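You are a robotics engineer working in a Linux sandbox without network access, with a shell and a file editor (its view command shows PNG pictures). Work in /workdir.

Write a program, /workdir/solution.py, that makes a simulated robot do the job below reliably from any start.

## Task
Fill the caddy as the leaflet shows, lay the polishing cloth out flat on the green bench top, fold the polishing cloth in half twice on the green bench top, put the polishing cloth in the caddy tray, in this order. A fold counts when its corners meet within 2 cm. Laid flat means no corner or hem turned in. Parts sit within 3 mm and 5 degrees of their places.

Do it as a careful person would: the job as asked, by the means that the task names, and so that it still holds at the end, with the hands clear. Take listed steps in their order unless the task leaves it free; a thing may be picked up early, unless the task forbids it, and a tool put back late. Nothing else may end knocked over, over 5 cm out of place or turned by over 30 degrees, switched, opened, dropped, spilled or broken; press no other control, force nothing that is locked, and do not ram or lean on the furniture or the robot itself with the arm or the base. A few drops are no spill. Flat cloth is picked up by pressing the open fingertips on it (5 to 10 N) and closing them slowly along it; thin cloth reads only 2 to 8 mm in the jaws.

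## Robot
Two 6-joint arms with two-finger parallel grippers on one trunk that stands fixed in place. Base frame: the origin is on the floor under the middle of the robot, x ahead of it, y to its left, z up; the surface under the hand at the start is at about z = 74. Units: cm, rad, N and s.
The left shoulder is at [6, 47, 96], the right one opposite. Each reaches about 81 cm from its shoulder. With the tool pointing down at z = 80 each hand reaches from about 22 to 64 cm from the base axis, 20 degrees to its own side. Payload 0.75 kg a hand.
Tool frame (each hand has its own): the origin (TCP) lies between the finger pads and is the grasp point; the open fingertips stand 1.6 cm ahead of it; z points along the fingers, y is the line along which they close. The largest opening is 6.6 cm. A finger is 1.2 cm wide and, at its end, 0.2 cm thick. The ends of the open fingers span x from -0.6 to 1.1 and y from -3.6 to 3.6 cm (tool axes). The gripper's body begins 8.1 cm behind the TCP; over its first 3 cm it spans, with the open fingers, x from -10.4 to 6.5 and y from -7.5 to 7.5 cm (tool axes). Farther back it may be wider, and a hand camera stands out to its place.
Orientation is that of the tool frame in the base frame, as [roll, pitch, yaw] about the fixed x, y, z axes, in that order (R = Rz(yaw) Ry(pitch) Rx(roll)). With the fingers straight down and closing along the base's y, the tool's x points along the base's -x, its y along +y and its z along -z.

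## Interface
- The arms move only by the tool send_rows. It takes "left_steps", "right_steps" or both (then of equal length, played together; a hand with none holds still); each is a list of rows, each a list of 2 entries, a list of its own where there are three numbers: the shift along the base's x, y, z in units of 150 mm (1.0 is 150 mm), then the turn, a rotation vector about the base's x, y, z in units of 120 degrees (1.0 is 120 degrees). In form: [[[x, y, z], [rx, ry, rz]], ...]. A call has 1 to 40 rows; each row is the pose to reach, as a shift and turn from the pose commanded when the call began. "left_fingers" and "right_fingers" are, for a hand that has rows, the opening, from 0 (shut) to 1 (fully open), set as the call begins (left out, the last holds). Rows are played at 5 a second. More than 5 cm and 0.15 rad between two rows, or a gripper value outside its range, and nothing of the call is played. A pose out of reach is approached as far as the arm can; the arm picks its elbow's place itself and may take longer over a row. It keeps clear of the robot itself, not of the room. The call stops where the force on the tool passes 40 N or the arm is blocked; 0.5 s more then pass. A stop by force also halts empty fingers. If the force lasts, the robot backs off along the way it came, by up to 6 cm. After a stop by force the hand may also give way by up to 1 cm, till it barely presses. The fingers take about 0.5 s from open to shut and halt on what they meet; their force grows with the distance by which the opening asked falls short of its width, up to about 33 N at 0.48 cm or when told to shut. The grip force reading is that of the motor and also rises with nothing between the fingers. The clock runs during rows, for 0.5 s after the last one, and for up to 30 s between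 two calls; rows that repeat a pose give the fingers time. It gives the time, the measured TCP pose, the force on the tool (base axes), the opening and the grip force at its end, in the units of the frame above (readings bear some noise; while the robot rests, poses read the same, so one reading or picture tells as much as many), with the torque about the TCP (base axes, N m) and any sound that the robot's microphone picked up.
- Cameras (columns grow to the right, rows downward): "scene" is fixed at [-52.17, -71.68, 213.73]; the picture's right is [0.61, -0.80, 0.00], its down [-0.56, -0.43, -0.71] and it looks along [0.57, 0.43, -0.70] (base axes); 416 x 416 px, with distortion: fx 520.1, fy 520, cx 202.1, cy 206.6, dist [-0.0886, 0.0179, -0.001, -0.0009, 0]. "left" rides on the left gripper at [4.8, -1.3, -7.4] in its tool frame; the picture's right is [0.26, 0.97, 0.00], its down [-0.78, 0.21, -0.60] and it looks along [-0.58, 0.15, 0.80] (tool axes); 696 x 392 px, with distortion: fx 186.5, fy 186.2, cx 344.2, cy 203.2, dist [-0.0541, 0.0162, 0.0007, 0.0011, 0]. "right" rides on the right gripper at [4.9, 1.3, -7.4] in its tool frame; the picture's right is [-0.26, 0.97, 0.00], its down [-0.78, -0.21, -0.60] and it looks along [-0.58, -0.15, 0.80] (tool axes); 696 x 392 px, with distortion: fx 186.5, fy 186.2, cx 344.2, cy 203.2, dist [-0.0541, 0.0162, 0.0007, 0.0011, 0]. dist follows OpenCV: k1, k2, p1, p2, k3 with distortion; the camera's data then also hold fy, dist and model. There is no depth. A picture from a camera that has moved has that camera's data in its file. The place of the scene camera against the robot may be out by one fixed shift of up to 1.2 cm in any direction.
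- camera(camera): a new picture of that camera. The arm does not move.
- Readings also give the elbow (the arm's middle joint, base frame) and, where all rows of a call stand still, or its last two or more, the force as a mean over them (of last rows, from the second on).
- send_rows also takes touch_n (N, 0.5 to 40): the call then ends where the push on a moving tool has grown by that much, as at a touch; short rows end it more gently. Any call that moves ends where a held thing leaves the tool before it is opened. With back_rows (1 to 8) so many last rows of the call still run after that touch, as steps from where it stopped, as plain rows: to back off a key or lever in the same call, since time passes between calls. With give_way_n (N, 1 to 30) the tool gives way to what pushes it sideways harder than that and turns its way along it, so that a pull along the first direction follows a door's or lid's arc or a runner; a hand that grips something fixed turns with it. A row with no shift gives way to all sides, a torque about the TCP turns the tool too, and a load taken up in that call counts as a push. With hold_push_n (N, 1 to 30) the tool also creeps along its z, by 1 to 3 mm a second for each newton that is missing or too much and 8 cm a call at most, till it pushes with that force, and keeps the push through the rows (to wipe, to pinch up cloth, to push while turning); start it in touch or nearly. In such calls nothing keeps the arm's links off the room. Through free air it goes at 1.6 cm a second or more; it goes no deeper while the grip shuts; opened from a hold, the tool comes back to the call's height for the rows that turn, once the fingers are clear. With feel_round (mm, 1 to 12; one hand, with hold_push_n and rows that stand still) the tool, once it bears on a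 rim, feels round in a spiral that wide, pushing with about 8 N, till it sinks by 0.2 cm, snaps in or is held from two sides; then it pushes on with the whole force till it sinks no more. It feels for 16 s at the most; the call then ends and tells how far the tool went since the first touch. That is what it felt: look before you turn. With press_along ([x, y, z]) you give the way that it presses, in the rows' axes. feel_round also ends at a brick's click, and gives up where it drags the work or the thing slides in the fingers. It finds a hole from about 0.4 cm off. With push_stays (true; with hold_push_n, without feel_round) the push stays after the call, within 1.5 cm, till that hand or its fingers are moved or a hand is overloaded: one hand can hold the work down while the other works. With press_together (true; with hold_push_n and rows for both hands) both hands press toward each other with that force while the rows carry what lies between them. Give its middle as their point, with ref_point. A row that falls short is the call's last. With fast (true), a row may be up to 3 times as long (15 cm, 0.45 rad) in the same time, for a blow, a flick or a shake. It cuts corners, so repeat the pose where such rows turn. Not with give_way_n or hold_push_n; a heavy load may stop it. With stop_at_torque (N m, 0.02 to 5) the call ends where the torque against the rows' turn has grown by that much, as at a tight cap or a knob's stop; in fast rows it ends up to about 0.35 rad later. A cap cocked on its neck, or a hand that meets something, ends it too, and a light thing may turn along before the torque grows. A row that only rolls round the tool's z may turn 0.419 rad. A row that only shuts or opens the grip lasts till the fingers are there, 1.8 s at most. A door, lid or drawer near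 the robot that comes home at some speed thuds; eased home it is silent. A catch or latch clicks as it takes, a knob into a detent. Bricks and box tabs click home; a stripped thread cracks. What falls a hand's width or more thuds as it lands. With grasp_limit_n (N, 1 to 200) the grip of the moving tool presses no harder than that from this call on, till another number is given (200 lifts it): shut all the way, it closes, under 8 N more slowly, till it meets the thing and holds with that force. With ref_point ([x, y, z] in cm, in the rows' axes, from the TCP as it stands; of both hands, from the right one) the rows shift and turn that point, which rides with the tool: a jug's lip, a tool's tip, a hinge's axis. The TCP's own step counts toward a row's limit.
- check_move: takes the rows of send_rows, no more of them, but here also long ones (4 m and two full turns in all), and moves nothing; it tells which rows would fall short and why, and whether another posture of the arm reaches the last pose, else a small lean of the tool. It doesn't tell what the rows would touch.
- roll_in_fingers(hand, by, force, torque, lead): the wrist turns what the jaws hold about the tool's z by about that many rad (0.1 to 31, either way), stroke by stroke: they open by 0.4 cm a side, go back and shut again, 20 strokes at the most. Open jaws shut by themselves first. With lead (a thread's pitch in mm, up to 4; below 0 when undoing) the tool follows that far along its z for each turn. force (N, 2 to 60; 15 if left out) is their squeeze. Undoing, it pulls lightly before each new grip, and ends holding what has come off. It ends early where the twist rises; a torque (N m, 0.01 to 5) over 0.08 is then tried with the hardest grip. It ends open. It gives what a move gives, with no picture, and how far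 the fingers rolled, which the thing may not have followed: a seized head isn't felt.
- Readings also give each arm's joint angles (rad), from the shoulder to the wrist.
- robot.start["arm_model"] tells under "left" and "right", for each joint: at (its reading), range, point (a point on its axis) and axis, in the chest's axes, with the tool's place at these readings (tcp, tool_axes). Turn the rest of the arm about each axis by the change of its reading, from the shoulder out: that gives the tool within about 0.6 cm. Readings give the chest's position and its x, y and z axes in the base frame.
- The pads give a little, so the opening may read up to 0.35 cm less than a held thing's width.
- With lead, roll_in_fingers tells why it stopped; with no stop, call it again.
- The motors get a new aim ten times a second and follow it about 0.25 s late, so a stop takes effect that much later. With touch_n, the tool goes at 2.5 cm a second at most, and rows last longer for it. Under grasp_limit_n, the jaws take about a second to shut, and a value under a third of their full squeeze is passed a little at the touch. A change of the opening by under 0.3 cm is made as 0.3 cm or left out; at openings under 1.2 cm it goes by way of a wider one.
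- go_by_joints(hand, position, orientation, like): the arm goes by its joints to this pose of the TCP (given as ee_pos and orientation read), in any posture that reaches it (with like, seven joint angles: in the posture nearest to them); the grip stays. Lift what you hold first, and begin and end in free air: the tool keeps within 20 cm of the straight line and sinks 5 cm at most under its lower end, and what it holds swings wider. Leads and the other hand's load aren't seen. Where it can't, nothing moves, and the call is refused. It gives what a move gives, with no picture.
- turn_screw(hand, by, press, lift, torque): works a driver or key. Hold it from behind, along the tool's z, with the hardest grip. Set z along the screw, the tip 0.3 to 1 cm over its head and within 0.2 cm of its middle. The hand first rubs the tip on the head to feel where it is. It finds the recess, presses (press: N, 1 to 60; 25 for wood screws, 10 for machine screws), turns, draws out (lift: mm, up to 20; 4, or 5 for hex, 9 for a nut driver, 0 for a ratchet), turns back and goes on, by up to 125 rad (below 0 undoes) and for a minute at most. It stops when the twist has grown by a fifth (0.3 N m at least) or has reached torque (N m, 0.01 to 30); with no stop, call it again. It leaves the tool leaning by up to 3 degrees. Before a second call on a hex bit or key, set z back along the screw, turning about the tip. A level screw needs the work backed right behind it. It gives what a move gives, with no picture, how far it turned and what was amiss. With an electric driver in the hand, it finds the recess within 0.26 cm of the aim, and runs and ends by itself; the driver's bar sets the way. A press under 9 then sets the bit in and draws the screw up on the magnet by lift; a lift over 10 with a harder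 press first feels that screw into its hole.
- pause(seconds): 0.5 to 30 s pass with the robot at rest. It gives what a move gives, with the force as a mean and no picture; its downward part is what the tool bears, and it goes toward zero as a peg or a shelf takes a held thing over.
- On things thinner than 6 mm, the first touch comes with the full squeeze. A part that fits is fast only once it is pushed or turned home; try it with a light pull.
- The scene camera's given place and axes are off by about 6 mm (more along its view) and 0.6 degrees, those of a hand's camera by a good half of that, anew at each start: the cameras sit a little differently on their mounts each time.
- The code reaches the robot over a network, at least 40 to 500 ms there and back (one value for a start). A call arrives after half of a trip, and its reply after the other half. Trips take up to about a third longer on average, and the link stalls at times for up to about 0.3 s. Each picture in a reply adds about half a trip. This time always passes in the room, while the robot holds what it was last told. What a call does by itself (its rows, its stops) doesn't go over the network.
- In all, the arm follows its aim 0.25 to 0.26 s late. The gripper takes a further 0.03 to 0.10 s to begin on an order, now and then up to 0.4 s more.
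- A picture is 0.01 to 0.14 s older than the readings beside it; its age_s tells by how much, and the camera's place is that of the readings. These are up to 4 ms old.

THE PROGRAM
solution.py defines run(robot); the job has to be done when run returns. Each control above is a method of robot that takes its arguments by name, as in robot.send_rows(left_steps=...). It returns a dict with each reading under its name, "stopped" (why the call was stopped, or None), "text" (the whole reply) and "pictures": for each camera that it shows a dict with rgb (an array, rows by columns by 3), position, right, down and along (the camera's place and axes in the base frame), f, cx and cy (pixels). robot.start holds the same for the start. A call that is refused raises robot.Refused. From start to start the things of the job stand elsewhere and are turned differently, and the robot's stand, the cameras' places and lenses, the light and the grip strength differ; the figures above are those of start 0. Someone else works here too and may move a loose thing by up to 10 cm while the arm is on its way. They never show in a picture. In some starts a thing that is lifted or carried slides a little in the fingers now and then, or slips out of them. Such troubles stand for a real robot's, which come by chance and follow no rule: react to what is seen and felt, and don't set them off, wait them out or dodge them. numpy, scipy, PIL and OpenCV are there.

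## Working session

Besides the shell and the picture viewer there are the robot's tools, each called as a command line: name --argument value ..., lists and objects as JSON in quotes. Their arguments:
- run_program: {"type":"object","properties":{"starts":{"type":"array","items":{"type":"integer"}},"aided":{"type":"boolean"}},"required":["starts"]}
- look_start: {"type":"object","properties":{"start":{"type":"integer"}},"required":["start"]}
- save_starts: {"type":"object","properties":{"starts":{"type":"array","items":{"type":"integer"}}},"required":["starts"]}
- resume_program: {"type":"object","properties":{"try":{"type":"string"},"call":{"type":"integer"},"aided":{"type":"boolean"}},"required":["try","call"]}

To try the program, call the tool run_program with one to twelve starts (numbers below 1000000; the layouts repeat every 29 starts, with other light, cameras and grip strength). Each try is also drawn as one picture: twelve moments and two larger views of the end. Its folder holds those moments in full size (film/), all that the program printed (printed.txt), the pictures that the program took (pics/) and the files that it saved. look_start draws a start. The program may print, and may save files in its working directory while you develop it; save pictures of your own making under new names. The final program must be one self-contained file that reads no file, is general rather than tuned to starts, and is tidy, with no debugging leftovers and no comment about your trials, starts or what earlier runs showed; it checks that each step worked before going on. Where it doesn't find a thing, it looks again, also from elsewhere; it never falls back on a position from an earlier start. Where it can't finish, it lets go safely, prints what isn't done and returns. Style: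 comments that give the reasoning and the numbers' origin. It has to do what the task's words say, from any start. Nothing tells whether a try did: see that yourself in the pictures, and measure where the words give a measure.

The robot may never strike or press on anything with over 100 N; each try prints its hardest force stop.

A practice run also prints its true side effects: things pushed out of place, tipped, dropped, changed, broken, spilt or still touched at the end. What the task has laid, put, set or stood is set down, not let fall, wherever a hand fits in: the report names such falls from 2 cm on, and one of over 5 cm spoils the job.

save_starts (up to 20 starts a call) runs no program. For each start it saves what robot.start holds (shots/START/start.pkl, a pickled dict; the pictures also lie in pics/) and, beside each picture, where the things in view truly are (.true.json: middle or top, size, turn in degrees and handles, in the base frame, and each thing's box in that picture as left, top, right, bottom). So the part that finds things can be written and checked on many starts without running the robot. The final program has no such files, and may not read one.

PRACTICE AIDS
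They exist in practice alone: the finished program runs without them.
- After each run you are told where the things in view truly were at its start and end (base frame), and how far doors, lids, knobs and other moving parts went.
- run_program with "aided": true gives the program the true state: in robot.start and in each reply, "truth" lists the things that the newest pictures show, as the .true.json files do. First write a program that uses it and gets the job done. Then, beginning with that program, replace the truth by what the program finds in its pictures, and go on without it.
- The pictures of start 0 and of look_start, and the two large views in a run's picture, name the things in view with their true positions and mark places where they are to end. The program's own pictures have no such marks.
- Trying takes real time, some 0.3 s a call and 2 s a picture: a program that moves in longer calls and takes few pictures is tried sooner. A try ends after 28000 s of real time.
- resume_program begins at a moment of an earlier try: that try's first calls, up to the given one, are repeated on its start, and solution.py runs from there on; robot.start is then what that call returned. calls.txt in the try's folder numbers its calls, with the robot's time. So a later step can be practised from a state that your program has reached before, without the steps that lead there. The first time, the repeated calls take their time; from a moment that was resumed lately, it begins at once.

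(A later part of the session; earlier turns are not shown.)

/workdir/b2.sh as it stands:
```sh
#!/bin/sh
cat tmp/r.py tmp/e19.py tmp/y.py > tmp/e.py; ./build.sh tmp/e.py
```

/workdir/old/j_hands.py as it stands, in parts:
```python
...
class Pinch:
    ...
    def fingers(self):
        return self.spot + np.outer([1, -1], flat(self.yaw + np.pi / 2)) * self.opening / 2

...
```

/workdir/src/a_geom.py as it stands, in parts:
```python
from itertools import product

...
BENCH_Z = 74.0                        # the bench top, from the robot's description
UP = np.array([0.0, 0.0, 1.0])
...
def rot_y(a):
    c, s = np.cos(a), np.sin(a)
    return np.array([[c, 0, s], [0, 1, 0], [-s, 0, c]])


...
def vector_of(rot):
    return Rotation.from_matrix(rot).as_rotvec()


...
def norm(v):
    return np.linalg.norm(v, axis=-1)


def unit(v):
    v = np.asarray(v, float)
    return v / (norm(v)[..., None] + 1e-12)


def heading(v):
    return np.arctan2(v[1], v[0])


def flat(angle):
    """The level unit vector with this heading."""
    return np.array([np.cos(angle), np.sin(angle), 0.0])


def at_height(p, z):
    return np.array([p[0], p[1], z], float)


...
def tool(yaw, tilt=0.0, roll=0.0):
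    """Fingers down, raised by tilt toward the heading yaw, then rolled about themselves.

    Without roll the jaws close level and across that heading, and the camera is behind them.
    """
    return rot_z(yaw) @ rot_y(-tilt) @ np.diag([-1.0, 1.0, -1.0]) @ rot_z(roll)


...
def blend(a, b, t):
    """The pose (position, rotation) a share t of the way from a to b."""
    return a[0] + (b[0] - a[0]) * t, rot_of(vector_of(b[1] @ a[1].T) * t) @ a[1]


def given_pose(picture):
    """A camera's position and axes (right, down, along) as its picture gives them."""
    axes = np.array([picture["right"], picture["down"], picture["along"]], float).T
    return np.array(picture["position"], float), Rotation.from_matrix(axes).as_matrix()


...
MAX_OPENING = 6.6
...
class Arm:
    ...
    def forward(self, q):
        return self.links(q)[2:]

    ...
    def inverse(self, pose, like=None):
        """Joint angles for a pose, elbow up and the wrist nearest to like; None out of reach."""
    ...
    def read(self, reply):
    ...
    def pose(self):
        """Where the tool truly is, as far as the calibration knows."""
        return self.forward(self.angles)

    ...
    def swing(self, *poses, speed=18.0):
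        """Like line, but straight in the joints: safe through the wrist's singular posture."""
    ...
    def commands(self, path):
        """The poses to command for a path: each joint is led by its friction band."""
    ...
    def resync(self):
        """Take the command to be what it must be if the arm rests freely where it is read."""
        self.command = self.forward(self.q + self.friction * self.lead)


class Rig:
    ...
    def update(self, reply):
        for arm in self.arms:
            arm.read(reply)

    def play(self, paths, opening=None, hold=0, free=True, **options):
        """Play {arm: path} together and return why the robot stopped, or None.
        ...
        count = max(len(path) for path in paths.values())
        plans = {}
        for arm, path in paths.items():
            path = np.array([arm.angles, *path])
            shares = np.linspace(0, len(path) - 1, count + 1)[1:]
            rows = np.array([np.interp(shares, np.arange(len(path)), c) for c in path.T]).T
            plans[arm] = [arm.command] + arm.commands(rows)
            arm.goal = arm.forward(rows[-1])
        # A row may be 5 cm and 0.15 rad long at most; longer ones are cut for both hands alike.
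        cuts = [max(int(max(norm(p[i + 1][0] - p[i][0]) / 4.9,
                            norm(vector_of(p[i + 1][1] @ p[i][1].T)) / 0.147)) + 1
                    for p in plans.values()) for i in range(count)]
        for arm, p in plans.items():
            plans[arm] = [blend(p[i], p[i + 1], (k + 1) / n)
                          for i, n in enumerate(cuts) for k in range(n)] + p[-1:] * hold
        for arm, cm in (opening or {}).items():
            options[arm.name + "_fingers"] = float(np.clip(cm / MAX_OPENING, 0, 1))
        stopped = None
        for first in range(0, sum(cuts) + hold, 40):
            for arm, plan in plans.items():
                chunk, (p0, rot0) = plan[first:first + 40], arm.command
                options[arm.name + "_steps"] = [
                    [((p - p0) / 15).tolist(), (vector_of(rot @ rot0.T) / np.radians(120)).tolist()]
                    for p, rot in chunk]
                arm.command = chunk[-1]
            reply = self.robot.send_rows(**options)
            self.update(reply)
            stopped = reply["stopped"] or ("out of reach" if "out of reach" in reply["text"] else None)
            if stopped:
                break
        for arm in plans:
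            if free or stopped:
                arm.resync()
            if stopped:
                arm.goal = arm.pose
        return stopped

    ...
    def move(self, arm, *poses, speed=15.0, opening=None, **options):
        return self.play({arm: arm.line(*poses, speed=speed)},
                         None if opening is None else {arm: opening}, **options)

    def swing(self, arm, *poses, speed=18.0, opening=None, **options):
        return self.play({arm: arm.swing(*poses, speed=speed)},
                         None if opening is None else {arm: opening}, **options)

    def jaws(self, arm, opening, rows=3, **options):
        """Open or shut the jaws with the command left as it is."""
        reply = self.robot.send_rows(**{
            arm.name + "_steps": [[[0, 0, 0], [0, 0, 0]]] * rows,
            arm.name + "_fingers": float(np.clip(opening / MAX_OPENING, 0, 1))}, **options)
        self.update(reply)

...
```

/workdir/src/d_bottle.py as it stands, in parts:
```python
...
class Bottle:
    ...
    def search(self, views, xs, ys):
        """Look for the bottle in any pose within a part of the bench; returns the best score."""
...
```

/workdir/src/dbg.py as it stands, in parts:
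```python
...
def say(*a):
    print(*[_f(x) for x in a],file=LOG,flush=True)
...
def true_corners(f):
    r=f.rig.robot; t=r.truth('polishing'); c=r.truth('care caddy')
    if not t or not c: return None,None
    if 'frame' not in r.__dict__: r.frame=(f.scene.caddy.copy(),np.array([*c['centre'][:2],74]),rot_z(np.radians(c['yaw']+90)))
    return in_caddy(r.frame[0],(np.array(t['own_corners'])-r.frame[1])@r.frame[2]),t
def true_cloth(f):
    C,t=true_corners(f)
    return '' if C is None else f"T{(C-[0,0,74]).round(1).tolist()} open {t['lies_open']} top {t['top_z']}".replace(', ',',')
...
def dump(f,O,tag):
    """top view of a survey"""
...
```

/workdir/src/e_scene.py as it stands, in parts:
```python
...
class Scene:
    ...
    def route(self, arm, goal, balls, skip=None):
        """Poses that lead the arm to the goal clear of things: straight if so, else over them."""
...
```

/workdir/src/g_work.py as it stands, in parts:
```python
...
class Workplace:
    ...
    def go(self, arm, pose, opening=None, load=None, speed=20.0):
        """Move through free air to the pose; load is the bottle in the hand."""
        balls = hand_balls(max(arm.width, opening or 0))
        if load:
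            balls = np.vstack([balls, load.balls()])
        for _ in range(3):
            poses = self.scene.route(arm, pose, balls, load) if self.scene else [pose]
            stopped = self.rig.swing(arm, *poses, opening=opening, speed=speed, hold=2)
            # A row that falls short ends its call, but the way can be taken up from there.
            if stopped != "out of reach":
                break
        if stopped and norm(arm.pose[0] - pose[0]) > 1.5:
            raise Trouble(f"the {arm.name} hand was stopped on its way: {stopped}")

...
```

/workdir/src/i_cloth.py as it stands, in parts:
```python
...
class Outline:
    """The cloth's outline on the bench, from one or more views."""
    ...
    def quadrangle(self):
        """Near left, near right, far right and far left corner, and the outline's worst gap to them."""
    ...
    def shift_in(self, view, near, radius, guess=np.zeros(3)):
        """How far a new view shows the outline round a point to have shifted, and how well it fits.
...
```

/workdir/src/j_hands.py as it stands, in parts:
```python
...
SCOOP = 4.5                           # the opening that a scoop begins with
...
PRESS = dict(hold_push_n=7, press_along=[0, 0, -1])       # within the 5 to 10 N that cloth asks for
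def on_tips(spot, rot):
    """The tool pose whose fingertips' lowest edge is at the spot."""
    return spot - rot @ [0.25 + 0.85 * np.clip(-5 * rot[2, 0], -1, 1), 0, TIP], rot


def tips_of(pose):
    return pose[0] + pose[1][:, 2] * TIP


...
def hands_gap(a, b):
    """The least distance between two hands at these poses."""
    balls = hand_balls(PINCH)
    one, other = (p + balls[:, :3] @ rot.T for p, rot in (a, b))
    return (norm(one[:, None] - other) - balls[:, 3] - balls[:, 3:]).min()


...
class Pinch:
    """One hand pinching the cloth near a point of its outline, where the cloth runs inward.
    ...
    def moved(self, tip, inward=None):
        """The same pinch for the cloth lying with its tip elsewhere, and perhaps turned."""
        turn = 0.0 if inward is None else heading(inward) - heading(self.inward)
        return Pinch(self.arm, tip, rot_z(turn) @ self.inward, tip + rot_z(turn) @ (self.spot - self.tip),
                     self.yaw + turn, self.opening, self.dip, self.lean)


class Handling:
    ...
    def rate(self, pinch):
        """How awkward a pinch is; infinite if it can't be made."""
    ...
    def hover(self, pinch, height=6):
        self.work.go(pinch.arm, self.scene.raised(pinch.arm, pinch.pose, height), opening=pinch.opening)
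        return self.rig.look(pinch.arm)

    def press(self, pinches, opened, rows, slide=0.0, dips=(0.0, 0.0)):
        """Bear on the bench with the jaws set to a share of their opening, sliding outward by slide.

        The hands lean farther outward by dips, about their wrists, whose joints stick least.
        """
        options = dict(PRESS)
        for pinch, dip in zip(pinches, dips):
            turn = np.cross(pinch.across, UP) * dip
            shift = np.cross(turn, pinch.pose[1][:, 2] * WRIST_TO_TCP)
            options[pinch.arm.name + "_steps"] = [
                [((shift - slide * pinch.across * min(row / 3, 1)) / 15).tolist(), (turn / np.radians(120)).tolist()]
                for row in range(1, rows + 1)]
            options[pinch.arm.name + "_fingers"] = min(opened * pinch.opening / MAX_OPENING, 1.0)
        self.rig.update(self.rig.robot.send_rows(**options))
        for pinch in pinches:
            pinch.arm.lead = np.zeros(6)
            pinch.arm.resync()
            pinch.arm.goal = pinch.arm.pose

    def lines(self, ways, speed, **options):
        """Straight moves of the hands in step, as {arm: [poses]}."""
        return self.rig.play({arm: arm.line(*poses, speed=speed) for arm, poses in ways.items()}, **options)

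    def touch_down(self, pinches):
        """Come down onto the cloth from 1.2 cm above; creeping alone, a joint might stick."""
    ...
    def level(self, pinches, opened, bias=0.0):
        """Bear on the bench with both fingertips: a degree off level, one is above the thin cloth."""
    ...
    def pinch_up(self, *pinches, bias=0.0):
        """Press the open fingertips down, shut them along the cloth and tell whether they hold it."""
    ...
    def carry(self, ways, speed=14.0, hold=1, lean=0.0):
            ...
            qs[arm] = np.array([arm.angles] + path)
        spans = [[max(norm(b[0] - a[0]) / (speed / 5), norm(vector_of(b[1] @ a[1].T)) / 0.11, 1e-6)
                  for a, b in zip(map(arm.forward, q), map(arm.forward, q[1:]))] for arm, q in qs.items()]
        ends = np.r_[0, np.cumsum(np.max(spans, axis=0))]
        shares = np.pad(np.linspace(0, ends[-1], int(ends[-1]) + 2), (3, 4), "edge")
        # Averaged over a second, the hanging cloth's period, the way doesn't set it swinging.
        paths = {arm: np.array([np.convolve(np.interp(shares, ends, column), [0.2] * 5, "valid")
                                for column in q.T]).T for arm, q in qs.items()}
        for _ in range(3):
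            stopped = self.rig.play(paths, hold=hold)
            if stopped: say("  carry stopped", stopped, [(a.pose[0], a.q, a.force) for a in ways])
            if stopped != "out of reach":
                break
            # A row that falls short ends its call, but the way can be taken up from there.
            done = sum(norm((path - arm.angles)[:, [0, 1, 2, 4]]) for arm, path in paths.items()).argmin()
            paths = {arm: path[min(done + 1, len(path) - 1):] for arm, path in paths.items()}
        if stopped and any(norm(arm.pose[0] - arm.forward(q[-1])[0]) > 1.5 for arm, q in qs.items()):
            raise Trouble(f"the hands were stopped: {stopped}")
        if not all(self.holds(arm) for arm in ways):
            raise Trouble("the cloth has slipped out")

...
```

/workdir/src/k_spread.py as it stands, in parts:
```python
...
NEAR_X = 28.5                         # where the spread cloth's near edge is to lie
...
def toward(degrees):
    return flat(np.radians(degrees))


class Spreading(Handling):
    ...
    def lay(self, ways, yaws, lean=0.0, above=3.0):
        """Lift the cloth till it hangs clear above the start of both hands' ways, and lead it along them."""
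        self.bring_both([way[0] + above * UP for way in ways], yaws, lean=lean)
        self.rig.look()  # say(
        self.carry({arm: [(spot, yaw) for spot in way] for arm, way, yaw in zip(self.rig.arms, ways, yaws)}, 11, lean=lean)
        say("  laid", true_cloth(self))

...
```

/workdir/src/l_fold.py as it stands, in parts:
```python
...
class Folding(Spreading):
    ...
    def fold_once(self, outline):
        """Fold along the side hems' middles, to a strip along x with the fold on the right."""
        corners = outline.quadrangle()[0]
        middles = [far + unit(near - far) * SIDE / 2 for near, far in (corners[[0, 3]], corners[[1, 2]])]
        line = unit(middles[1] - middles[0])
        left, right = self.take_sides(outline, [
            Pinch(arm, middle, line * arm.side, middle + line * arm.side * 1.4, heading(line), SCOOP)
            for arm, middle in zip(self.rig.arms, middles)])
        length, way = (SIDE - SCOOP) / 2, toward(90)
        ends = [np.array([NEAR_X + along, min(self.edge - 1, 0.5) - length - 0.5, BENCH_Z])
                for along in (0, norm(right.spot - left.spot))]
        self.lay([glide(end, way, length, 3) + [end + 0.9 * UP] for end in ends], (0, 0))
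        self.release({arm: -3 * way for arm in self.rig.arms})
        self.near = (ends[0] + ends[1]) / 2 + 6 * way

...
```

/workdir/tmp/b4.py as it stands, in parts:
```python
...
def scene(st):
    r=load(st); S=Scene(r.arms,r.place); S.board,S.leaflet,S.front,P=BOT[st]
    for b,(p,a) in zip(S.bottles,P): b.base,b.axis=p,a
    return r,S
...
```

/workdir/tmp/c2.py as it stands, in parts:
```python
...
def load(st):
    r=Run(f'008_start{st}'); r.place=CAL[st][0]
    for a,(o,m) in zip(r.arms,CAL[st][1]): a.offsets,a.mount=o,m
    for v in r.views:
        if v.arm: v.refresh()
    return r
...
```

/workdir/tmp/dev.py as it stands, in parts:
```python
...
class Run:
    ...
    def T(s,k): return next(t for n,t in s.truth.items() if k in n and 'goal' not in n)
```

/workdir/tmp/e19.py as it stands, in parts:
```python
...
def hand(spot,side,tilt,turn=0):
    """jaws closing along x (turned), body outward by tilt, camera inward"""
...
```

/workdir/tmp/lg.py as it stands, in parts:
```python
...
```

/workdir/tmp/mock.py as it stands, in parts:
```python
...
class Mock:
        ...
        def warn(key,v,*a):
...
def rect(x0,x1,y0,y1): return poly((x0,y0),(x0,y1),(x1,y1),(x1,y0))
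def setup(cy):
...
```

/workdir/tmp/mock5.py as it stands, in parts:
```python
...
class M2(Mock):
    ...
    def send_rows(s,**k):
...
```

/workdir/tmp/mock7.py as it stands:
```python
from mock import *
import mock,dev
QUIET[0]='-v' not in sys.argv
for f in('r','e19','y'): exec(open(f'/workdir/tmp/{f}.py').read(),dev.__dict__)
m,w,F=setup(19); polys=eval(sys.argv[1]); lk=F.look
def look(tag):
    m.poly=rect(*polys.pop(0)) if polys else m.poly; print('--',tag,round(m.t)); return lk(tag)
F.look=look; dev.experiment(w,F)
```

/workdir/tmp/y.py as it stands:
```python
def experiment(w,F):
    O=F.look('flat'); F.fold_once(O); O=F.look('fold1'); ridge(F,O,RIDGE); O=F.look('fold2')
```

View /workdir/tmp/v.png

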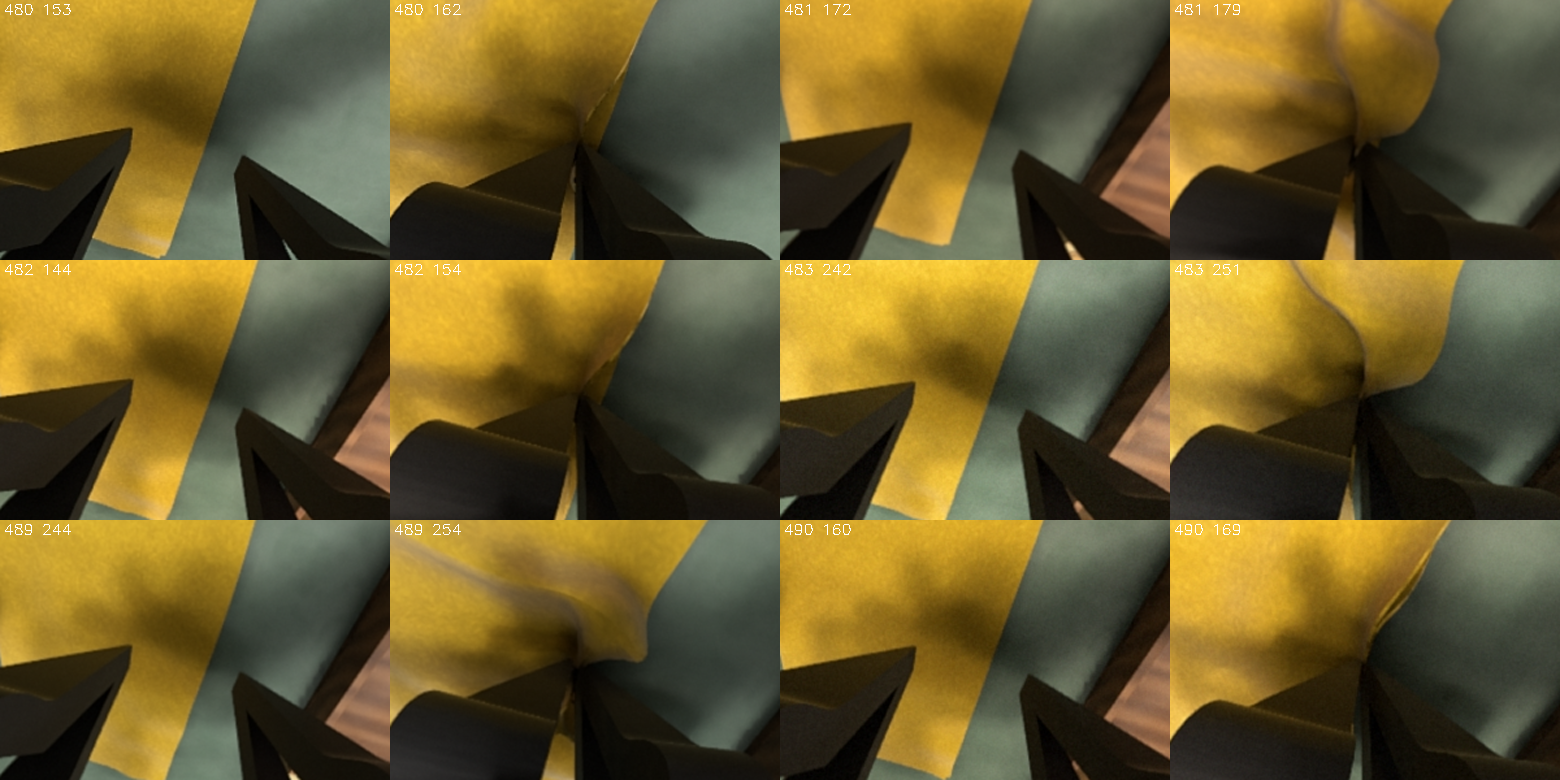

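```bash
cd /workdir
cat src/i_cloth.py; sed -n 1,80p src/b_view.py
```

```text
# ---------------------------------------------------------------- seeing the cloth

SIDE = 31.5                           # of the square cloth, as measured in the pictures
CELL = 0.2                            # of the maps of the bench


def yellow(view):
    """How much each pixel looks like the cloth; overexposed, it is paler and greener."""
    bright = ramp(view.val, 220, 250)
    return view.hue_near(45 + 4 * bright, 11 + 4 * bright) * ramp(view.sat + 0.15 * bright, 0.4, 0.6)


def crossing(a, u, b, v):
    """Where two level lines meet, each given as a point and a direction."""
    return a + u * np.cross(b - a, v)[2] / (np.cross(u, v)[2] + 1e-9)


class Outline:
    """The cloth's outline on the bench, from one or more views."""

    def __init__(self, views, scene, z=BENCH_Z + 0.1):
        xs, ys = np.arange(12, 90, CELL), scene.caddy[1] + np.arange(-90, 15, CELL)
        cells = grid(xs, ys, z)
        cloth, seen = np.ones(cells.shape[:2], np.float32), np.zeros(cells.shape[:2], bool)
        for view in views:
            colour, free = cv2.split(sample(np.dstack([yellow(view), view.free]).astype(np.float32),
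                                            view.project(cells, spread=3.0)))
            # What stands up from the bench hides some of it, but never the same part in all views.
            cloth = np.where(free > 0.99, np.minimum(cloth, colour), cloth)
            seen |= free > 0.99
        seen &= scene.caddy_distance(cells) > 0.3
        mask = cv2.morphologyEx(((cloth > 0.5) & seen).astype(np.uint8), cv2.MORPH_CLOSE, np.ones((3, 3)))
        contours = cv2.findContours(mask, cv2.RETR_EXTERNAL, cv2.CHAIN_APPROX_NONE)[0]
        contour = max(contours, key=cv2.contourArea, default=np.zeros((1, 1, 2), np.int32))
        mask = cv2.drawContours(0 * mask, [contour], 0, 1, -1)
        self.area, self.middle, self.origin = mask.sum() * CELL ** 2, cells[mask > 0].mean(0), cells[0, 0]
        inside, outside = (cv2.distanceTransform(m, cv2.DIST_L2, cv2.DIST_MASK_PRECISE) for m in (mask, 1 - mask))
        self.depths = (inside - outside + 0.5 - mask) * CELL
        rows, columns = contour[:, 0, 1], contour[:, 0, 0]
        hidden = cv2.dilate((~seen).astype(np.uint8), np.ones((5, 5)))[rows, columns]
        # Points 0.25 cm apart, counterclockwise as seen from above.
        points = gaussian_filter1d(cells[rows, columns], 1.0, axis=0, mode="wrap")
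        way = np.r_[0, np.cumsum(norm(np.diff(points, axis=0)))]
        steps = np.arange(0, way[-1] + 0.01, 0.25)
        self.points = np.array([np.interp(steps, way, column) for column in points.T]).T
        self.hidden = np.interp(steps, way, hidden) > 0

    def depth(self, points):
        """How far the points lie inside the outline; negative outside."""
        return sample(self.depths + 50, (points - self.origin)[..., 1::-1] / CELL) - 50

    def inward(self, i):
        return np.cross(UP, self.line(i - 8, i + 9)[1])

    def line(self, first, last):
        """A point and the direction of the line through a run of the outline, and its crookedness."""
        run = np.take(self.points, np.arange(first, last), axis=0, mode="wrap")
        _, spread, axes = np.linalg.svd(run - run.mean(0), full_matrices=False)
        return run.mean(0), axes[0] * np.sign(axes[0] @ (run[-1] - run[0])), spread[1] / np.sqrt(len(run))

    def corners(self):
        """The outline's tips as (doubt, tip, inward direction, index), the likest to a corner first."""
        before, after = (unit(np.roll(self.points, k, 0) - self.points) for k in (10, -10))
        sharp = (before * after).sum(1) - 2 * (np.cross(after, before)[:, 2] < 0)
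        found = []
        while sharp.max() > -0.7:
            i = sharp.argmax()
            sharp[np.arange(i - 10, i + 11) % len(sharp)] = -2
            if np.take(self.hidden, np.arange(i - 6, i + 7), mode="wrap").any():
                continue
            doubt = 0
            for length in (24, 12):   # a true corner has straight edges at a right angle
                (a, u, bend_a), (b, v, bend_b) = self.line(i - length, i - 1), self.line(i + 2, i + length + 1)
                doubt += abs(np.arcsin(np.clip(u @ v, -1, 1))) + 3 * (bend_a + bend_b)
            tip = crossing(a, u, b, v)
            found.append((doubt, tip if norm(tip - self.points[i]) < 1 else self.points[i], unit(v - u), i))
        return sorted(found, key=lambda corner: corner[0])

    def longest_edge(self, outward):
        """A point on the longest straight edge that faces about outward, and its counterclockwise direction."""
        hull = cv2.convexHull(self.points[:, :2].astype(np.float32))
        ends = cv2.approxPolyDP(hull, 0.7, True)[:, 0]
        ends = np.c_[ends, self.points[:len(ends), 2]]
        edges = np.roll(ends, -1, 0) - ends
        i = (norm(edges) * np.maximum(np.cross(unit(edges), UP) @ outward - 0.6, 0) ** 0.25).argmax()
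        return ends[i], unit(edges[i])

    def quadrangle(self):
        """Near left, near right, far right and far left corner, and the outline's worst gap to them."""
        box = cv2.boxPoints(cv2.minAreaRect(self.points[:, :2].astype(np.float32)))
        box = np.c_[box, self.points[:4, 2]]
        box = box[np.argsort([wrap(heading(p - box.mean(0)) - np.radians(270)) for p in box])]
        lines = []
        for a, b in zip(box, np.roll(box, -1, 0)):
            first, last = (norm(self.points - (a + (b - a) * share)).argmin() for share in (0.12, 0.88))
            lines.append(self.line(first, first + max((last - first) % len(self.points), 3))[:2])
        corners = np.array([crossing(*lines[i - 1], *lines[i]) for i in range(4)])
        return corners, np.abs(self.depth(np.linspace(corners, np.roll(corners, -1, 0), 40))).max()

    def shift_in(self, view, near, radius, guess=np.zeros(3)):
        """How far a new view shows the outline round a point to have shifted, and how well it fits.

        Shifts within 4 cm of the guess are tried. The fit is 1 if all that is seen agrees.
        """
        steps = CELL * np.arange(-20 - int(radius / CELL), 21 + int(radius / CELL))
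        cells = grid(near[0] + steps, near[1] + steps, self.origin[2])
        colour, free = cv2.split(sample(np.dstack([yellow(view), view.free]).astype(np.float32),
                                        view.project(cells + guess, spread=3.0)))
        depth, seen = self.depth(cells[20:-20, 20:-20]), np.float32(free > 0.99)
        pattern = np.float32(np.sign(depth) * (np.abs(depth) < 1.5) * (norm(cells[20:-20, 20:-20] - near) < radius))
        agree = cv2.matchTemplate((2 * colour - 1) * seen, pattern, cv2.TM_CCORR)
        fit = agree / np.maximum(cv2.matchTemplate(seen, np.abs(pattern), cv2.TM_CCORR), 0.4 * np.abs(pattern).sum() + 1)
        shifts = grid(CELL * np.arange(-20, 21), CELL * np.arange(-20, 21), 0.0)
        best = np.unravel_index((fit - 0.01 * norm(shifts)).argmax(), fit.shape)
        return guess + shifts[best], fit[best]


class Hanging:
    """The cloth hanging from a point, as views from several sides show it."""

    def __init__(self, views, top):
        steps = np.arange(-14, 14.1, 0.4)
        self.heights = np.arange(BENCH_Z + 6, top[2] - 8, 0.4)
        self.cells = np.stack(np.meshgrid(top[0] + steps, top[1] + steps, self.heights, indexing="ij"), -1)
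        self.gaps = 0                 # how far each cell lies outside the views' outlines, in sum
        for view in views:
            pixels = view.project(self.cells)
            labels = cv2.connectedComponents(np.uint8(yellow(view) * view.free > 0.5))[1]
            plumb = sample(np.float32(labels), pixels[25:46:2, 25:46:2].round())
            counts = np.bincount(plumb.astype(int).ravel(), minlength=2)[1:]
            if counts.max() < 200:
                raise Trouble("the hanging cloth was not seen")
            outside = ~np.isin(labels, 1 + np.flatnonzero(counts > 0.2 * counts.max()))
            distance = sample(cv2.distanceTransform(np.uint8(outside), cv2.DIST_L2, 5) - 500, pixels) + 500
            self.gaps = self.gaps + distance * norm((top - view.pose[0])[:2]) / view.focal[0]
        # The cloth sways between the views, so a cell need not lie inside all outlines.
        self.tip = self.cells.reshape(-1, 3)[(self.cells[..., 2] + 0.8 * self.gaps).argmin()]
        self.length = top[2] - self.tip[2]

    def section(self, height, radius=np.inf):
        """The cells that the cloth may fill at this height over its tip, within a radius of it."""
        level = np.abs(self.heights - self.tip[2] - height).argmin()
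        cells = self.cells[:, :, level]
        gaps = np.where(norm((cells - self.tip)[..., :2]) < radius, self.gaps[:, :, level], np.inf)
        return cells[gaps < gaps.min() + 0.2]


# ---------------------------------------------------------------- pictures

BENCH_GREEN = (0.89, 1.0, 0.85)       # the bench's red, green and blue in an average picture


def finger_hull(grow=0.0):
    """Corners of one finger in tool axes, with y measured outward from its inner face.

    A wedge with a round hump on the camera's side, triangulated from the hand cameras.
    """
    hump = [(2.0 + 0.9 * np.cos(a), y, -5.1 + 0.9 * np.sin(a))
            for a in np.radians([-40, 0, 30, 60, 90]) for y in (0.0, 2.5)]
    rest = [(x, y, TIP) for x in (-0.6, 0.9) for y in (0.0, 0.25)] + [
        (x, y, z) for x, z in ((-2.0, -5.6), (2.2, -6.6), (0.0, -7.5)) for y in (0.0, 2.6)]
    corners = np.array(hump + rest)
    return corners + grow * np.sign(corners - [0.2, 0.1, -3.0])


def colours_of(rgb):
    """Hue in degrees, saturation from 0 to 1 and value from 0 to 255, with the cast taken out.

    The bench is in every picture, so its green serves as the reference for the white balance.
    """
    smooth = cv2.GaussianBlur(rgb, (0, 0), 0.7)
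    hue, sat, val = cv2.split(cv2.cvtColor(smooth, cv2.COLOR_RGB2HSV))
    bench = (hue > 62) & (hue < 170) & (sat > 0.08) & (sat < 0.3) & (val > 90) & (val < 240)
    if bench.sum() > 3000:
        smooth *= np.median(smooth[bench][:, 1:2] / smooth[bench], axis=0) * np.float32(BENCH_GREEN)
    return cv2.split(cv2.cvtColor(smooth, cv2.COLOR_RGB2HSV))


def ramp(values, zero, one):
    return np.clip((values - zero) / (one - zero), 0, 1)


class View:
    """One picture, and where its camera truly was as far as the calibration knows."""

    def __init__(self, picture, arm=None):
        self.rgb = np.asarray(picture["rgb"], np.float32)
        self.size = np.array(self.rgb.shape[1::-1])
        self.focal = np.array([picture["f"], picture.get("fy", picture["f"])], float)
        self.centre = np.array([picture["cx"], picture["cy"]], float)
        self.dist = np.array(picture.get("dist", np.zeros(5)), float)
        self.arm = arm
        self.pose = given_pose(picture)
        self.hue, self.sat, self.val = colours_of(self.rgb)
        self.cache = {}
        self.free = np.ones(self.rgb.shape[:2], np.float32)      # 0 where the fingers hide things
        if arm:
            self.q, self.width = arm.q.copy(), arm.width
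            self.refresh()

    def refresh(self):
        """Take up the arm's present calibration."""
        self.pose = self.arm.camera(self.q)
        p, rot = self.arm.forward(self.q + self.arm.offsets)
        self.free[:], self.cache = 1, {}
        for side in (1, -1):
            corners = p + ((finger_hull(0.12) + [0, self.width / 2, 0]) * [1, side, 1]) @ rot.T
            # Points along the edges too, as the corners next to the lens leave the picture.
            shares = np.linspace(0, 1, 12)[:, None, None, None]
            pixels = self.project(corners * shares + corners[:, None] * (1 - shares), spread=20)
            pixels = pixels[pixels[..., 0] > -9e3]
            cv2.fillConvexPoly(self.free, cv2.convexHull(pixels.astype(np.int32)), 0)

    def project(self, points, pose=None, spread=6.0):
        """Pixels of points; far outside for those behind the camera or beyond its lens model."""
        p, rot = pose or self.pose
        c = (np.asarray(points, float) - p) @ rot
        x, y = np.moveaxis(c[..., :2] / np.maximum(c[..., 2:], 1e-3), -1, 0)
        r2 = x * x + y * y
        k1, k2, p1, p2, _ = self.dist
        gain = 1 + k1 * np.minimum(r2, 6) + k2 * np.minimum(r2, 6) ** 2
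        pixels = np.stack([x * gain + 2 * p1 * x * y + p2 * (r2 + 2 * x * x),
                           y * gain + 2 * p2 * x * y + p1 * (r2 + 2 * y * y)], -1)
        pixels = pixels * self.focal + self.centre
        pixels[(r2 > spread) | (c[..., 2] < 0.3)] = -1e4
```

```bash
cd /workdir; python3 - <<'E'
import pickle
L=pickle.load(open('runs/028_start482/log.pkl','rb'))
for n in (70,71): print(L[n-1]['text'][:500].split('time_s')[0], L[n-1]['right_joint angles'])
E
grep -c "carry stopped" runs/026*/log.txt | tr '\n' ' '; grep -n "out of reach" src/*.py
```

```text
 [0.887, 0.426, 0.0, 2.227, -0.168, 0.007, 2.639]
 [0.915, 0.421, 0.0, 2.25, -0.143, 0.007, 2.672]
runs/026_start480/log.txt:0 runs/026_start481/log.txt:0 runs/026_start482/log.txt:0 runs/026_start483/log.txt:4 runs/026_start484/log.txt:0 runs/026_start485/log.txt:0 runs/026_start486/log.txt:0 runs/026_start487/log.txt:0 runs/026_start488/log.txt:0 runs/026_start489/log.txt:2 runs/026_start490/log.txt:1 runs/026_start491/log.txt:0 src/a_geom.py:165:        """Joint angles for a pose, elbow up and the wrist nearest to like; None out of reach."""
src/a_geom.py:310:            stopped = reply["stopped"] or ("out of reach" if "out of reach" in reply["text"] else None)
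src/g_work.py:37:            if stopped != "out of reach":
src/j_hands.py:189:            raise Trouble("the cloth is out of reach")
src/j_hands.py:273:            if stopped != "out of reach":
```

```bash
cd /workdir; python3 - <<'E'
import pickle,glob,re,collections
L=pickle.load(open('runs/028_start482/log.pkl','rb'))
print(L[70]['text'][-600:])
c=collections.Counter()
for f in glob.glob('runs/02[4-6]*/log.pkl'):
    for d in pickle.load(open(f,'rb')):
        if d['call']=='send_rows' and 'out of reach' in d['text']:
            s=[l for l in d['text'].split('\n') if 'out of reach' in l][0]; c[re.sub(r'[-\d.]+','N',s)[:260]]+=1
for k,v in c.most_common(6): print(v,k)
E
```

```text
579]
right_force: [4.6, 4.9, -6.3]
right_wrist_torque: [-0.08, 0.04, 0.01]
right_gripper_width: 2.41
right_grip_force: 0.2
right_joint angles: [0.915, 0.421, 0.0, 2.25, -0.143, 0.007, 2.672]
right_elbow: [16.8, -32.99, 120.9]
right hand out of reach, approached as far as the arm can: row 6 (row 6: joint 6 at its end (1 is at the shoulder); short by 0.8 cm and 0.017 rad)
left joints allow a turn about the tool's z of: [5.76, -0.349]
right joints allow a turn about the tool's z of: [0.873, -4.363]
chest position: [-0.0, -0.01, 96.0]
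chest axes: [[1.0, 0.0, 0.0], [0.0, 1.0, 0.0], [0.0, 0.0, 1.0]]
10 right hand out of reach, approached as far as the arm can: row N (row N: the arm can't take that pose from this posture; short by N cm and N rad)
9 left hand out of reach, approached as far as the arm can: row N (row N: the arm can't take that pose from this posture; short by N cm and N rad)
1 left hand out of reach, approached as far as the arm can: row N (row N: joint N at its end (N is at the shoulder); short by N cm and N rad)
```

```bash
cd /workdir; for f in a_geom g_work j_hands; do cp src/$f.py old/${f}_v6b.py; done; python3 - <<'E'
s=open('src/a_geom.py').read()
old=s[s.index("        stopped = None\n        for first in range(0, sum(cuts)"):s.index("        for arm in plans:\n            if free or stopped:")]
new='''        first, shortfalls, stopped = 0, 0, None
        while first < sum(cuts) + hold and not stopped:
            for arm, plan in plans.items():
                chunk, (p0, rot0) = plan[first:first + 40], arm.command
                options[arm.name + "_steps"] = [
                    [((p - p0) / 15).tolist(), (vector_of(rot @ rot0.T) / np.radians(120)).tolist()]
                    for p, rot in chunk]
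                arm.command = chunk[-1]
            reply = self.robot.send_rows(**options)
            self.update(reply)
            stopped, short = reply["stopped"], re.search(r"out of reach\\D*(\\d*)", reply["text"])
            first += int(short[1] or 40) if short else 40
            if short and not stopped:
                say("  short", self.robot.n, reply["text"][short.start():short.start() + 140].split("\\n")[0][50:], [a.q for a in plans])
                # Near the straight wrist a row may fall short, which ends its call; the way is
                # taken up from there.
                shortfalls += 1
                for arm, plan in plans.items():
                    arm.resync()
                if shortfalls > 3 or first >= sum(cuts) + hold or any(
                        not within_a_row(arm.command, plan[first]) for arm, plan in plans.items()):
                    stopped = "out of reach"
'''
s=s.replace(old,new).replace("from itertools import product","import re\nfrom itertools import product")
s=s.replace('''def given_pose(''','''def row_count(a, b):
    """How many rows it takes from one pose to another: a row may be 5 cm and 0.15 rad long."""
    return int(max(norm(b[0] - a[0]) / 4.9, norm(vector_of(b[1] @ a[1].T)) / 0.147)) + 1


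def given_pose(''')
old=s[s.index("        # A row may be 5 cm and 0.15 rad long at most"):s.index("        for arm, p in plans.items():\n            plans[arm] = [blend")]
s=s.replace(old,"        cuts = [max(row_count(p[i], p[i + 1]) for p in plans.values()) for i in range(count)]\n")
open('/tmp/a_try.py','w').write(s)
E
sed -n '/    def play/,/    def look/p' /tmp/a_try.py
```

```text
    def play(self, paths, opening=None, hold=0, free=True, **options):
        """Play {arm: path} together and return why the robot stopped, or None.

        opening is {arm: cm}; hold repeats the last row; free=False says that the hand may
        lean on something, so that where it rests tells nothing about its command.
        """
        count = max(len(path) for path in paths.values())
        plans = {}
        for arm, path in paths.items():
            path = np.array([arm.angles, *path])
            shares = np.linspace(0, len(path) - 1, count + 1)[1:]
            rows = np.array([np.interp(shares, np.arange(len(path)), c) for c in path.T]).T
            plans[arm] = [arm.command] + arm.commands(rows)
            arm.goal = arm.forward(rows[-1])
        cuts = [max(row_count(p[i], p[i + 1]) for p in plans.values()) for i in range(count)]
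        for arm, p in plans.items():
            plans[arm] = [blend(p[i], p[i + 1], (k + 1) / n)
                          for i, n in enumerate(cuts) for k in range(n)] + p[-1:] * hold
        for arm, cm in (opening or {}).items():
            options[arm.name + "_fingers"] = float(np.clip(cm / MAX_OPENING, 0, 1))
        first, shortfalls, stopped = 0, 0, None
        while first < sum(cuts) + hold and not stopped:
            for arm, plan in plans.items():
                chunk, (p0, rot0) = plan[first:first + 40], arm.command
                options[arm.name + "_steps"] = [
                    [((p - p0) / 15).tolist(), (vector_of(rot @ rot0.T) / np.radians(120)).tolist()]
                    for p, rot in chunk]
                arm.command = chunk[-1]
            reply = self.robot.send_rows(**options)
            self.update(reply)
            stopped, short = reply["stopped"], re.search(r"out of reach\D*(\d*)", reply["text"])
            first += int(short[1] or 40) if short else 40
            if short and not stopped:
                say("  short", self.robot.n, reply["text"][short.start():short.start() + 140].split("\n")[0][50:], [a.q for a in plans])
                # Near the straight wrist a row may fall short, which ends its call; the way is
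                # taken up from there.
                shortfalls += 1
                for arm, plan in plans.items():
                    arm.resync()
                if shortfalls > 3 or first >= sum(cuts) + hold or any(
                        not within_a_row(arm.command, plan[first]) for arm, plan in plans.items()):
                    stopped = "out of reach"
        for arm in plans:
            if free or stopped:
                arm.resync()
            if stopped:
                arm.goal = arm.pose
        return stopped

    def look(self, arm=None):
```

```bash
cd /workdir; python3 - <<'E'
s=open('/tmp/a_try.py').read()
old=s[s.index("        count = max(len(path) for path in paths.values())\n"):s.index("            if free or stopped:")]
new='''        count, columns = max(len(path) for path in paths.values()), []
        for arm, path in paths.items():
            path = np.array([arm.angles, *path])
            shares = np.linspace(0, len(path) - 1, count + 1)[1:]
            path = np.array([np.interp(shares, np.arange(len(path)), c) for c in path.T]).T
            columns.append(arm.commands(path))
            arm.goal = arm.forward(path[-1])
        rows = list(zip(*columns))
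        rows += rows[-1:] * hold
        for arm, cm in (opening or {}).items():
            options[arm.name + "_fingers"] = float(np.clip(cm / MAX_OPENING, 0, 1))
        stopped, shortfalls = None, 0
        while rows and not stopped:
            rows = short_rows([arm.command for arm in paths], rows)
            for arm, chunk in zip(paths, zip(*rows[:40])):
                (p0, rot0), arm.command = arm.command, chunk[-1]
                options[arm.name + "_steps"] = [
                    [((p - p0) / 15).tolist(), (vector_of(rot @ rot0.T) / np.radians(120)).tolist()]
                    for p, rot in chunk]
            reply = self.robot.send_rows(**options)
            self.update(reply)
            # Near the straight wrist a row may fall short, which ends its call; the way is taken
            # up from there.
            stopped, short = reply["stopped"], re.search(r"out of reach.*?row (\\d+)", reply["text"])
            rows = rows[int(short[1]) if short else 40:]
            if short:
                say("  short", self.robot.n, reply["text"][short.end():].split("\\n")[0], [a.q for a in paths])
                shortfalls += 1
                stopped = stopped or ("out of reach" if shortfalls > 3 or not rows else None)
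                for arm in paths:
                    arm.resync()
        for arm in paths:
'''
s=s.replace(old,new)
old=s[s.index("def row_count("):s.index("def given_pose(")]
s=s.replace(old,'''def short_rows(first, rows):
    """Rows of one pose for each hand, cut to the 5 cm and 0.15 rad that a row may be long."""
    out = []
    for before, row in zip([first, *rows], rows):
        count = 1 + max(int(max(norm(b[0] - a[0]) / 4.9, norm(vector_of(b[1] @ a[1].T)) / 0.147))
                        for a, b in zip(before, row))
        out += [[blend(a, b, (k + 1) / count) for a, b in zip(before, row)] for k in range(count)]
    return out


''')
open('src/a_geom.py','w').write(s)
s=open('src/g_work.py').read()
old=s[s.index("        for _ in range(3):\n            poses = self.scene.route"):s.index("        if stopped and norm(arm.pose[0] - pose[0]) > 1.5")]
s=s.replace(old,'''        poses = self.scene.route(arm, pose, balls, load) if self.scene else [pose]
        stopped = self.rig.swing(arm, *poses, opening=opening, speed=speed, hold=2)
''')
open('src/g_work.py','w').write(s)
s=open('src/j_hands.py').read()
old=s[s.index("        for _ in range(3):\n            stopped = self.rig.play(paths, hold=hold)"):s.index("        if stopped and any(norm(arm.pose[0]")]
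s=s.replace(old,"        stopped = self.rig.play(paths, hold=hold)\n")
s=s.replace("def press(self, pinches, opened, rows, slide=0.0, dips=(0.0, 0.0)):","def press(self, pinches, opened, rows, slide=0.0, dips=(0.0, 0.0), stays=False):")
s=s.replace("        options = dict(PRESS)\n","        options = dict(PRESS, **({\"push_stays\": True} if stays else {}))\n")
open('src/j_hands.py','w').write(s)
s=open('src/l_fold.py').read()
s=s.replace("ends = [np.array([NEAR_X + along,","ends = [np.array([NEAR_X + 1.2 + along,")
open('src/l_fold.py','w').write(s)

s=open('tmp/e19.py').read()
s+='''
def end_pinch(arm,O,place,line,bite,w,dip,lean):
    side=np.cross(UP,line); ab=O.points[np.abs((O.points-place)@side)<.8]; edge=place+line*((ab-place)@line).min()
    return Pinch(arm,edge,line,edge+line*bite,heading(line)+arm.side*np.pi/2,w,dip,lean)
def sight(F,p,O):
    assert np.isfinite(F.rate(p)),'rate'
    sh,fit=O.shift_in(F.hover(p,6),p.tip,5.5); say('  sight',p.arm.name,sh[:2],fit,p.spot,np.degrees(p.tilt)); return p.moved(p.tip+sh)
def flip2(F,O,V):
    R,L=F.right,F.left; C=O.quadrangle()[0]; line=unit(C[2:].sum(0)-C[:2].sum(0)); inw=np.cross(UP,line); turn=heading(line); w=V['w']
    r=sight(F,end_pinch(R,O,C[1]+inw*V['rin'],line,np.cos(V['dip'])*SCOOP/2-.6,SCOOP,V['dip'],V['tr']),O)
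    l=sight(F,end_pinch(L,O,C[0]-inw*V['lin'],line,V['pin']-w/2,w,0,V['tl']),O)
    F.touch_down([l]); F.level([l],1,V['bias']); F.press([l],1,2,stays=True); say('pinned',L.force,tips_of(L.pose)-l.spot,true_cloth(F))
    ok=F.pinch_up(r); F.rig.look(R)
    pin=l.fingers[0]; D=(pin-r.spot)@inw; h,f=V['h'],V['f']
    F.rig.move(R,hand(pin+line*f+UP*h-inw*np.sqrt(D*D-h*h-f*f),-1,V['tr2'],turn),speed=6,hold=2); say('peeled',D,R.width,L.force,hands_gap(L.pose,R.pose),true_cloth(F)); F.rig.look(L); F.rig.look(R)
    ws=[w]+V['steps']
    for a,b in zip(ws,ws[1:]):
        F.press([l],b/w,3,slide=-(a-b)/2*(b>0)); say('  step',L.width,L.grip,tips_of(L.pose)-pin,F.rig.robot.t,true_cloth(F))
        if b: F.rig.look(L)
    span=D-.2; y=tips_of(L.pose)[1]; T={L:V['tl'],R:V['tr']}
    def both(spots,speed,turn=0,hold=1):
        F.lines({a:[hand(np.array(s)-flat(turn+np.pi/2)*span*(a is R),a.side,T[a],turn) for s in spots] for a in(L,R)},speed,hold=hold)
    both([at_height(pin+line*.5,BENCH_Z+4.5)],6,turn); say('lifted',L.width,R.width,true_cloth(F)); F.rig.look(L); F.rig.look(R)
    y=min(y,F.edge-5)
    both([(26,y,BENCH_Z+7),(V['xd'],y,BENCH_Z+8)],9); say('dragged',true_cloth(F))
    both([(V['xd']+4,y,BENCH_Z+10.5),(V['xd']+10.5,y,BENCH_Z+11)],9,hold=3); say('apex',true_cloth(F))
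    O2=Outline([F.rig.look(L)],F.scene); O2.views=[F.rig.look(R)]; dump(F,O2,'apex')
    P=O2.points[~O2.hidden&(O2.points[:,0]>V['xd']+16)]; say('far',P[(P@toward(45)).argmax()],P[(P@toward(-45)).argmax()])
    TC=true_corners(F)[0]; K=at_height(TC[np.argsort(TC[:,0])[2:]].mean(0),BENCH_Z)
    end=K+[-V['pin']+V['dx'],-V['lin'],0]
    both([end+[-7,0,8],end+[-2,0,4],end+[0,0,V['z']]],7,hold=2); say('laid',end,tips_of(L.pose),true_cloth(F)); F.rig.look(L); F.rig.look(R)
    for a in(L,R): F.rig.jaws(a,2.4)
    say('opened',true_cloth(F)); F.rig.look(L)
    both([end+[2,0,V['z']],end+[3.5,0,V['z']+.6]],6); say('swept',true_cloth(F)); F.rig.look(L); F.rig.look(R)
    both([end+[3.5,0,7]],10); F.near=K+[-8,-8,0]
FLIP=dict(w=4.0,rin=3.2,lin=2.3,pin=2.2,dip=.25,tr=.25,tr2=.35,tl=.5,bias=.025,h=5,f=2.5,steps=[2.9,1.8,0],xd=22.5,dx=0,z=1.0)
'''
open('tmp/e19.py','w').write(s)
open('tmp/y.py','w').write('''def experiment(w,F):
    O=F.look('flat'); F.fold_once(O); O=F.look('fold1'); flip2(F,O,FLIP); O=F.look('fold2')
''')
s=open('tmp/mock.py').read()
s=s.replace("                a.q=q\n","                a.q=q\n                if abs(q[4])<.15: warn('straight '+n,abs(q[4])*10,a.pose[0],q)\n")
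open('tmp/mock.py','w').write(s)
s=open('tmp/mock7.py').read()
s=s.replace("F.look=look;","F.look=look\n_say=dev.say\ndef say2(*a):\n    if a[0]=='dragged': m.poly=rect(32,47.5,-.2,-15.6)\n    _say(*[x for x in a if not str(x).startswith('T[')])\ndev.say=say2\n")
s=s.replace(" dev.experiment","dev.experiment")
open('tmp/mock7.py','w').write(s)
E
./b2.sh; cd tmp; python3 mock7.py "[(28.6,60,3.6,-27.8),(27.5,59,.8,-14.6),(31,47,0,-15.5)]" -v 2>&1 | tail -60
```

```text
-- flat 4
LOOK flat 8 15.9 3 1.01 [31.45, 31.41, 31.47, 31.52] 0.3
  sighted right 10 [0.0, 0.0] [-0.2, 0.0] 0.0 [0.9800000190734863, 0.9700000286102295] [44.31, -26.4, 74.2] 0.0
  sighted left 12 [0.0, 0.0] [-0.2, 0.0] 0.2 [0.9700000286102295, 0.9300000071525574] [44.3, 2.27, 74.2] 8.02
   level [0.0, 0.0]
   level [0.0, 0.0]
  pressed [[[-0.0, 0.0, -0.15], np.int64(9)], [[0.0, 0.0, -0.15], np.int64(9)]]
  shut [[[-0.0, 0.0, -0.15], 0.2, 20], [[0.0, -0.0, -0.15], 0.2, 20]]
  up [0.2, 0.2] 35.4
  hang 41.7 [0.0, 0.0] 28.47
  laid
-- fold1 51
LOOK fold1 28 62.2 2 0.5 [31.59, 15.59, 31.55, 15.41] 0.33
Traceback (most recent call last):
  File "/workdir/tmp/mock7.py", line 14, in <module>
    dev.experiment(w,F)
    ~~~~~~~~~~~~~~^^^^^
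  File "<string>", line 2, in experiment
  File "<string>", line 67, in flip2
  File "<string>", line 63, in sight
AssertionError: rate
```

```bash
cd /workdir; grep -n -A14 "^def posture_cost" src/f_plan.py; cd tmp; cat > q1.py <<'E'
from mock import *
import dev
m,w,F=setup(19); np.set_printoptions(precision=2,suppress=True)
for arm,y in((F.right,-11.4),(F.left,-1.5)):
  for x,z,dip in((29.2,0,.25*(arm is F.right)),(22.5,8,0),(33,11,0),(45,1,0),(33,2,0)):
    for yaw in(1,-1):
        print(arm.name,x,z,'cam in' if yaw==1 else 'cam out',end=' ')
        for t in(0,.15,.3,.5):
            pose=on_tips(np.array([x,y,74.2+z]),rot_y(-dip)@tool(yaw*arm.side*np.pi/2,-t*yaw)); q=arm.inverse(pose)
            print(q[3:] if q is not None and q[2]>.55 else None,end=' ')
        print()
E
python3 q1.py
```

```text
28:def posture_cost(arm, pose, rise, bend=0.35):
29-    """How awkward it is to come down on a pose from so high above it; infinite if it can't be done.
30-
31-    The wrist must stay bent, as straightened it is singular and the arm can't follow a line.
32-    """
33-    cost = 0.0
34-    for at in (pose, lifted(pose, rise)):
35-        q = arm.inverse(at)
36-        if q is None or q[4] < bend or not arm.within_limits(q) or abs(q[5]) > 2.7:
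37-            return np.inf
38-        cost = max(cost, 2 * max(0.7 - q[4], 0) + 2 * max(0.75 - q[2], 0) + 0.1 * abs(q[3]) + 0.05 * abs(q[5]))
39-    return cost
40-
41-
42-class Planner:
right 29.2 0 cam in [-0.4  0.6  3. ] [-0.38  0.4   2.96] [-0.29  0.18  2.83] [-0.77 -0.15 -3.04] 
right 29.2 0 cam out [-0.39  0.61 -0.15] [-0.37  0.41 -0.19] [-0.28  0.19 -0.31] [-0.81 -0.13  0.16] 
right 22.5 8 cam in [0.   0.9  2.71] [0.1  0.73 2.6 ] [0.28 0.55 2.42] [0.79 0.37 1.87] 
right 22.5 8 cam out [ 0.    0.91 -0.43] [ 0.1   0.74 -0.53] [ 0.27  0.56 -0.71] [ 0.76  0.38 -1.23] 
right 33 11 cam in [0.   1.09 2.49] [0.12 0.93 2.39] [0.29 0.78 2.22] [0.63 0.63 1.87] 
right 33 11 cam out [ 0.    1.09 -0.65] [ 0.12  0.94 -0.75] [ 0.28  0.79 -0.91] [ 0.62  0.64 -1.25] 
right 45 1 cam in [0.   1.06 2.31] [0.15 0.91 2.19] [0.34 0.78 2.  ] [0.7  0.67 1.64] 
right 45 1 cam out [ 0.    1.07 -0.83] [ 0.14  0.92 -0.95] [ 0.33  0.79 -1.13] [ 0.69  0.68 -1.49] 
right 33 2 cam in [0.   0.86 2.49] [0.15 0.69 2.34] [0.39 0.55 2.09] [0.94 0.45 1.51] 
right 33 2 cam out [ 0.    0.87 -0.65] [ 0.15  0.7  -0.79] [ 0.38  0.56 -1.03] [ 0.91  0.45 -1.6 ] 
left 29.2 0 cam in [-0.    1.07  2.69] [0.09 0.86 2.62] [0.24 0.65 2.47] [0.66 0.42 2.04] 
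left 29.2 0 cam out [-0.    1.09 -0.44] [ 0.09  0.88 -0.52] [ 0.23  0.66 -0.66] [ 0.63  0.43 -1.07] 
left 22.5 8 cam in [-0.    1.16  2.81] [0.06 0.95 2.76] [0.16 0.74 2.67] [0.43 0.47 2.39] 
left 22.5 8 cam out [-0.    1.18 -0.33] [ 0.06  0.97 -0.37] [ 0.16  0.75 -0.46] [ 0.42  0.48 -0.73] 
left 33 11 cam in [-0.    1.38  2.63] [0.08 1.17 2.58] [0.19 0.96 2.49] [0.44 0.71 2.25] 
left 33 11 cam out [-0.    1.4  -0.51] [ 0.08  1.18 -0.56] [ 0.19  0.97 -0.65] [ 0.43  0.72 -0.87] 
left 45 1 cam in None None [0.23 1.05 2.31] [0.5  0.8  2.06] 
left 45 1 cam out None None [ 0.23  1.07 -0.82] [ 0.49  0.81 -1.07] 
left 33 2 cam in [-0.    1.18  2.63] [0.09 0.96 2.56] [0.23 0.76 2.43] [0.58 0.52 2.08] 
left 33 2 cam out [-0.    1.2  -0.51] [ 0.09  0.98 -0.58] [ 0.23  0.77 -0.7 ] [ 0.56  0.54 -1.04] 
```

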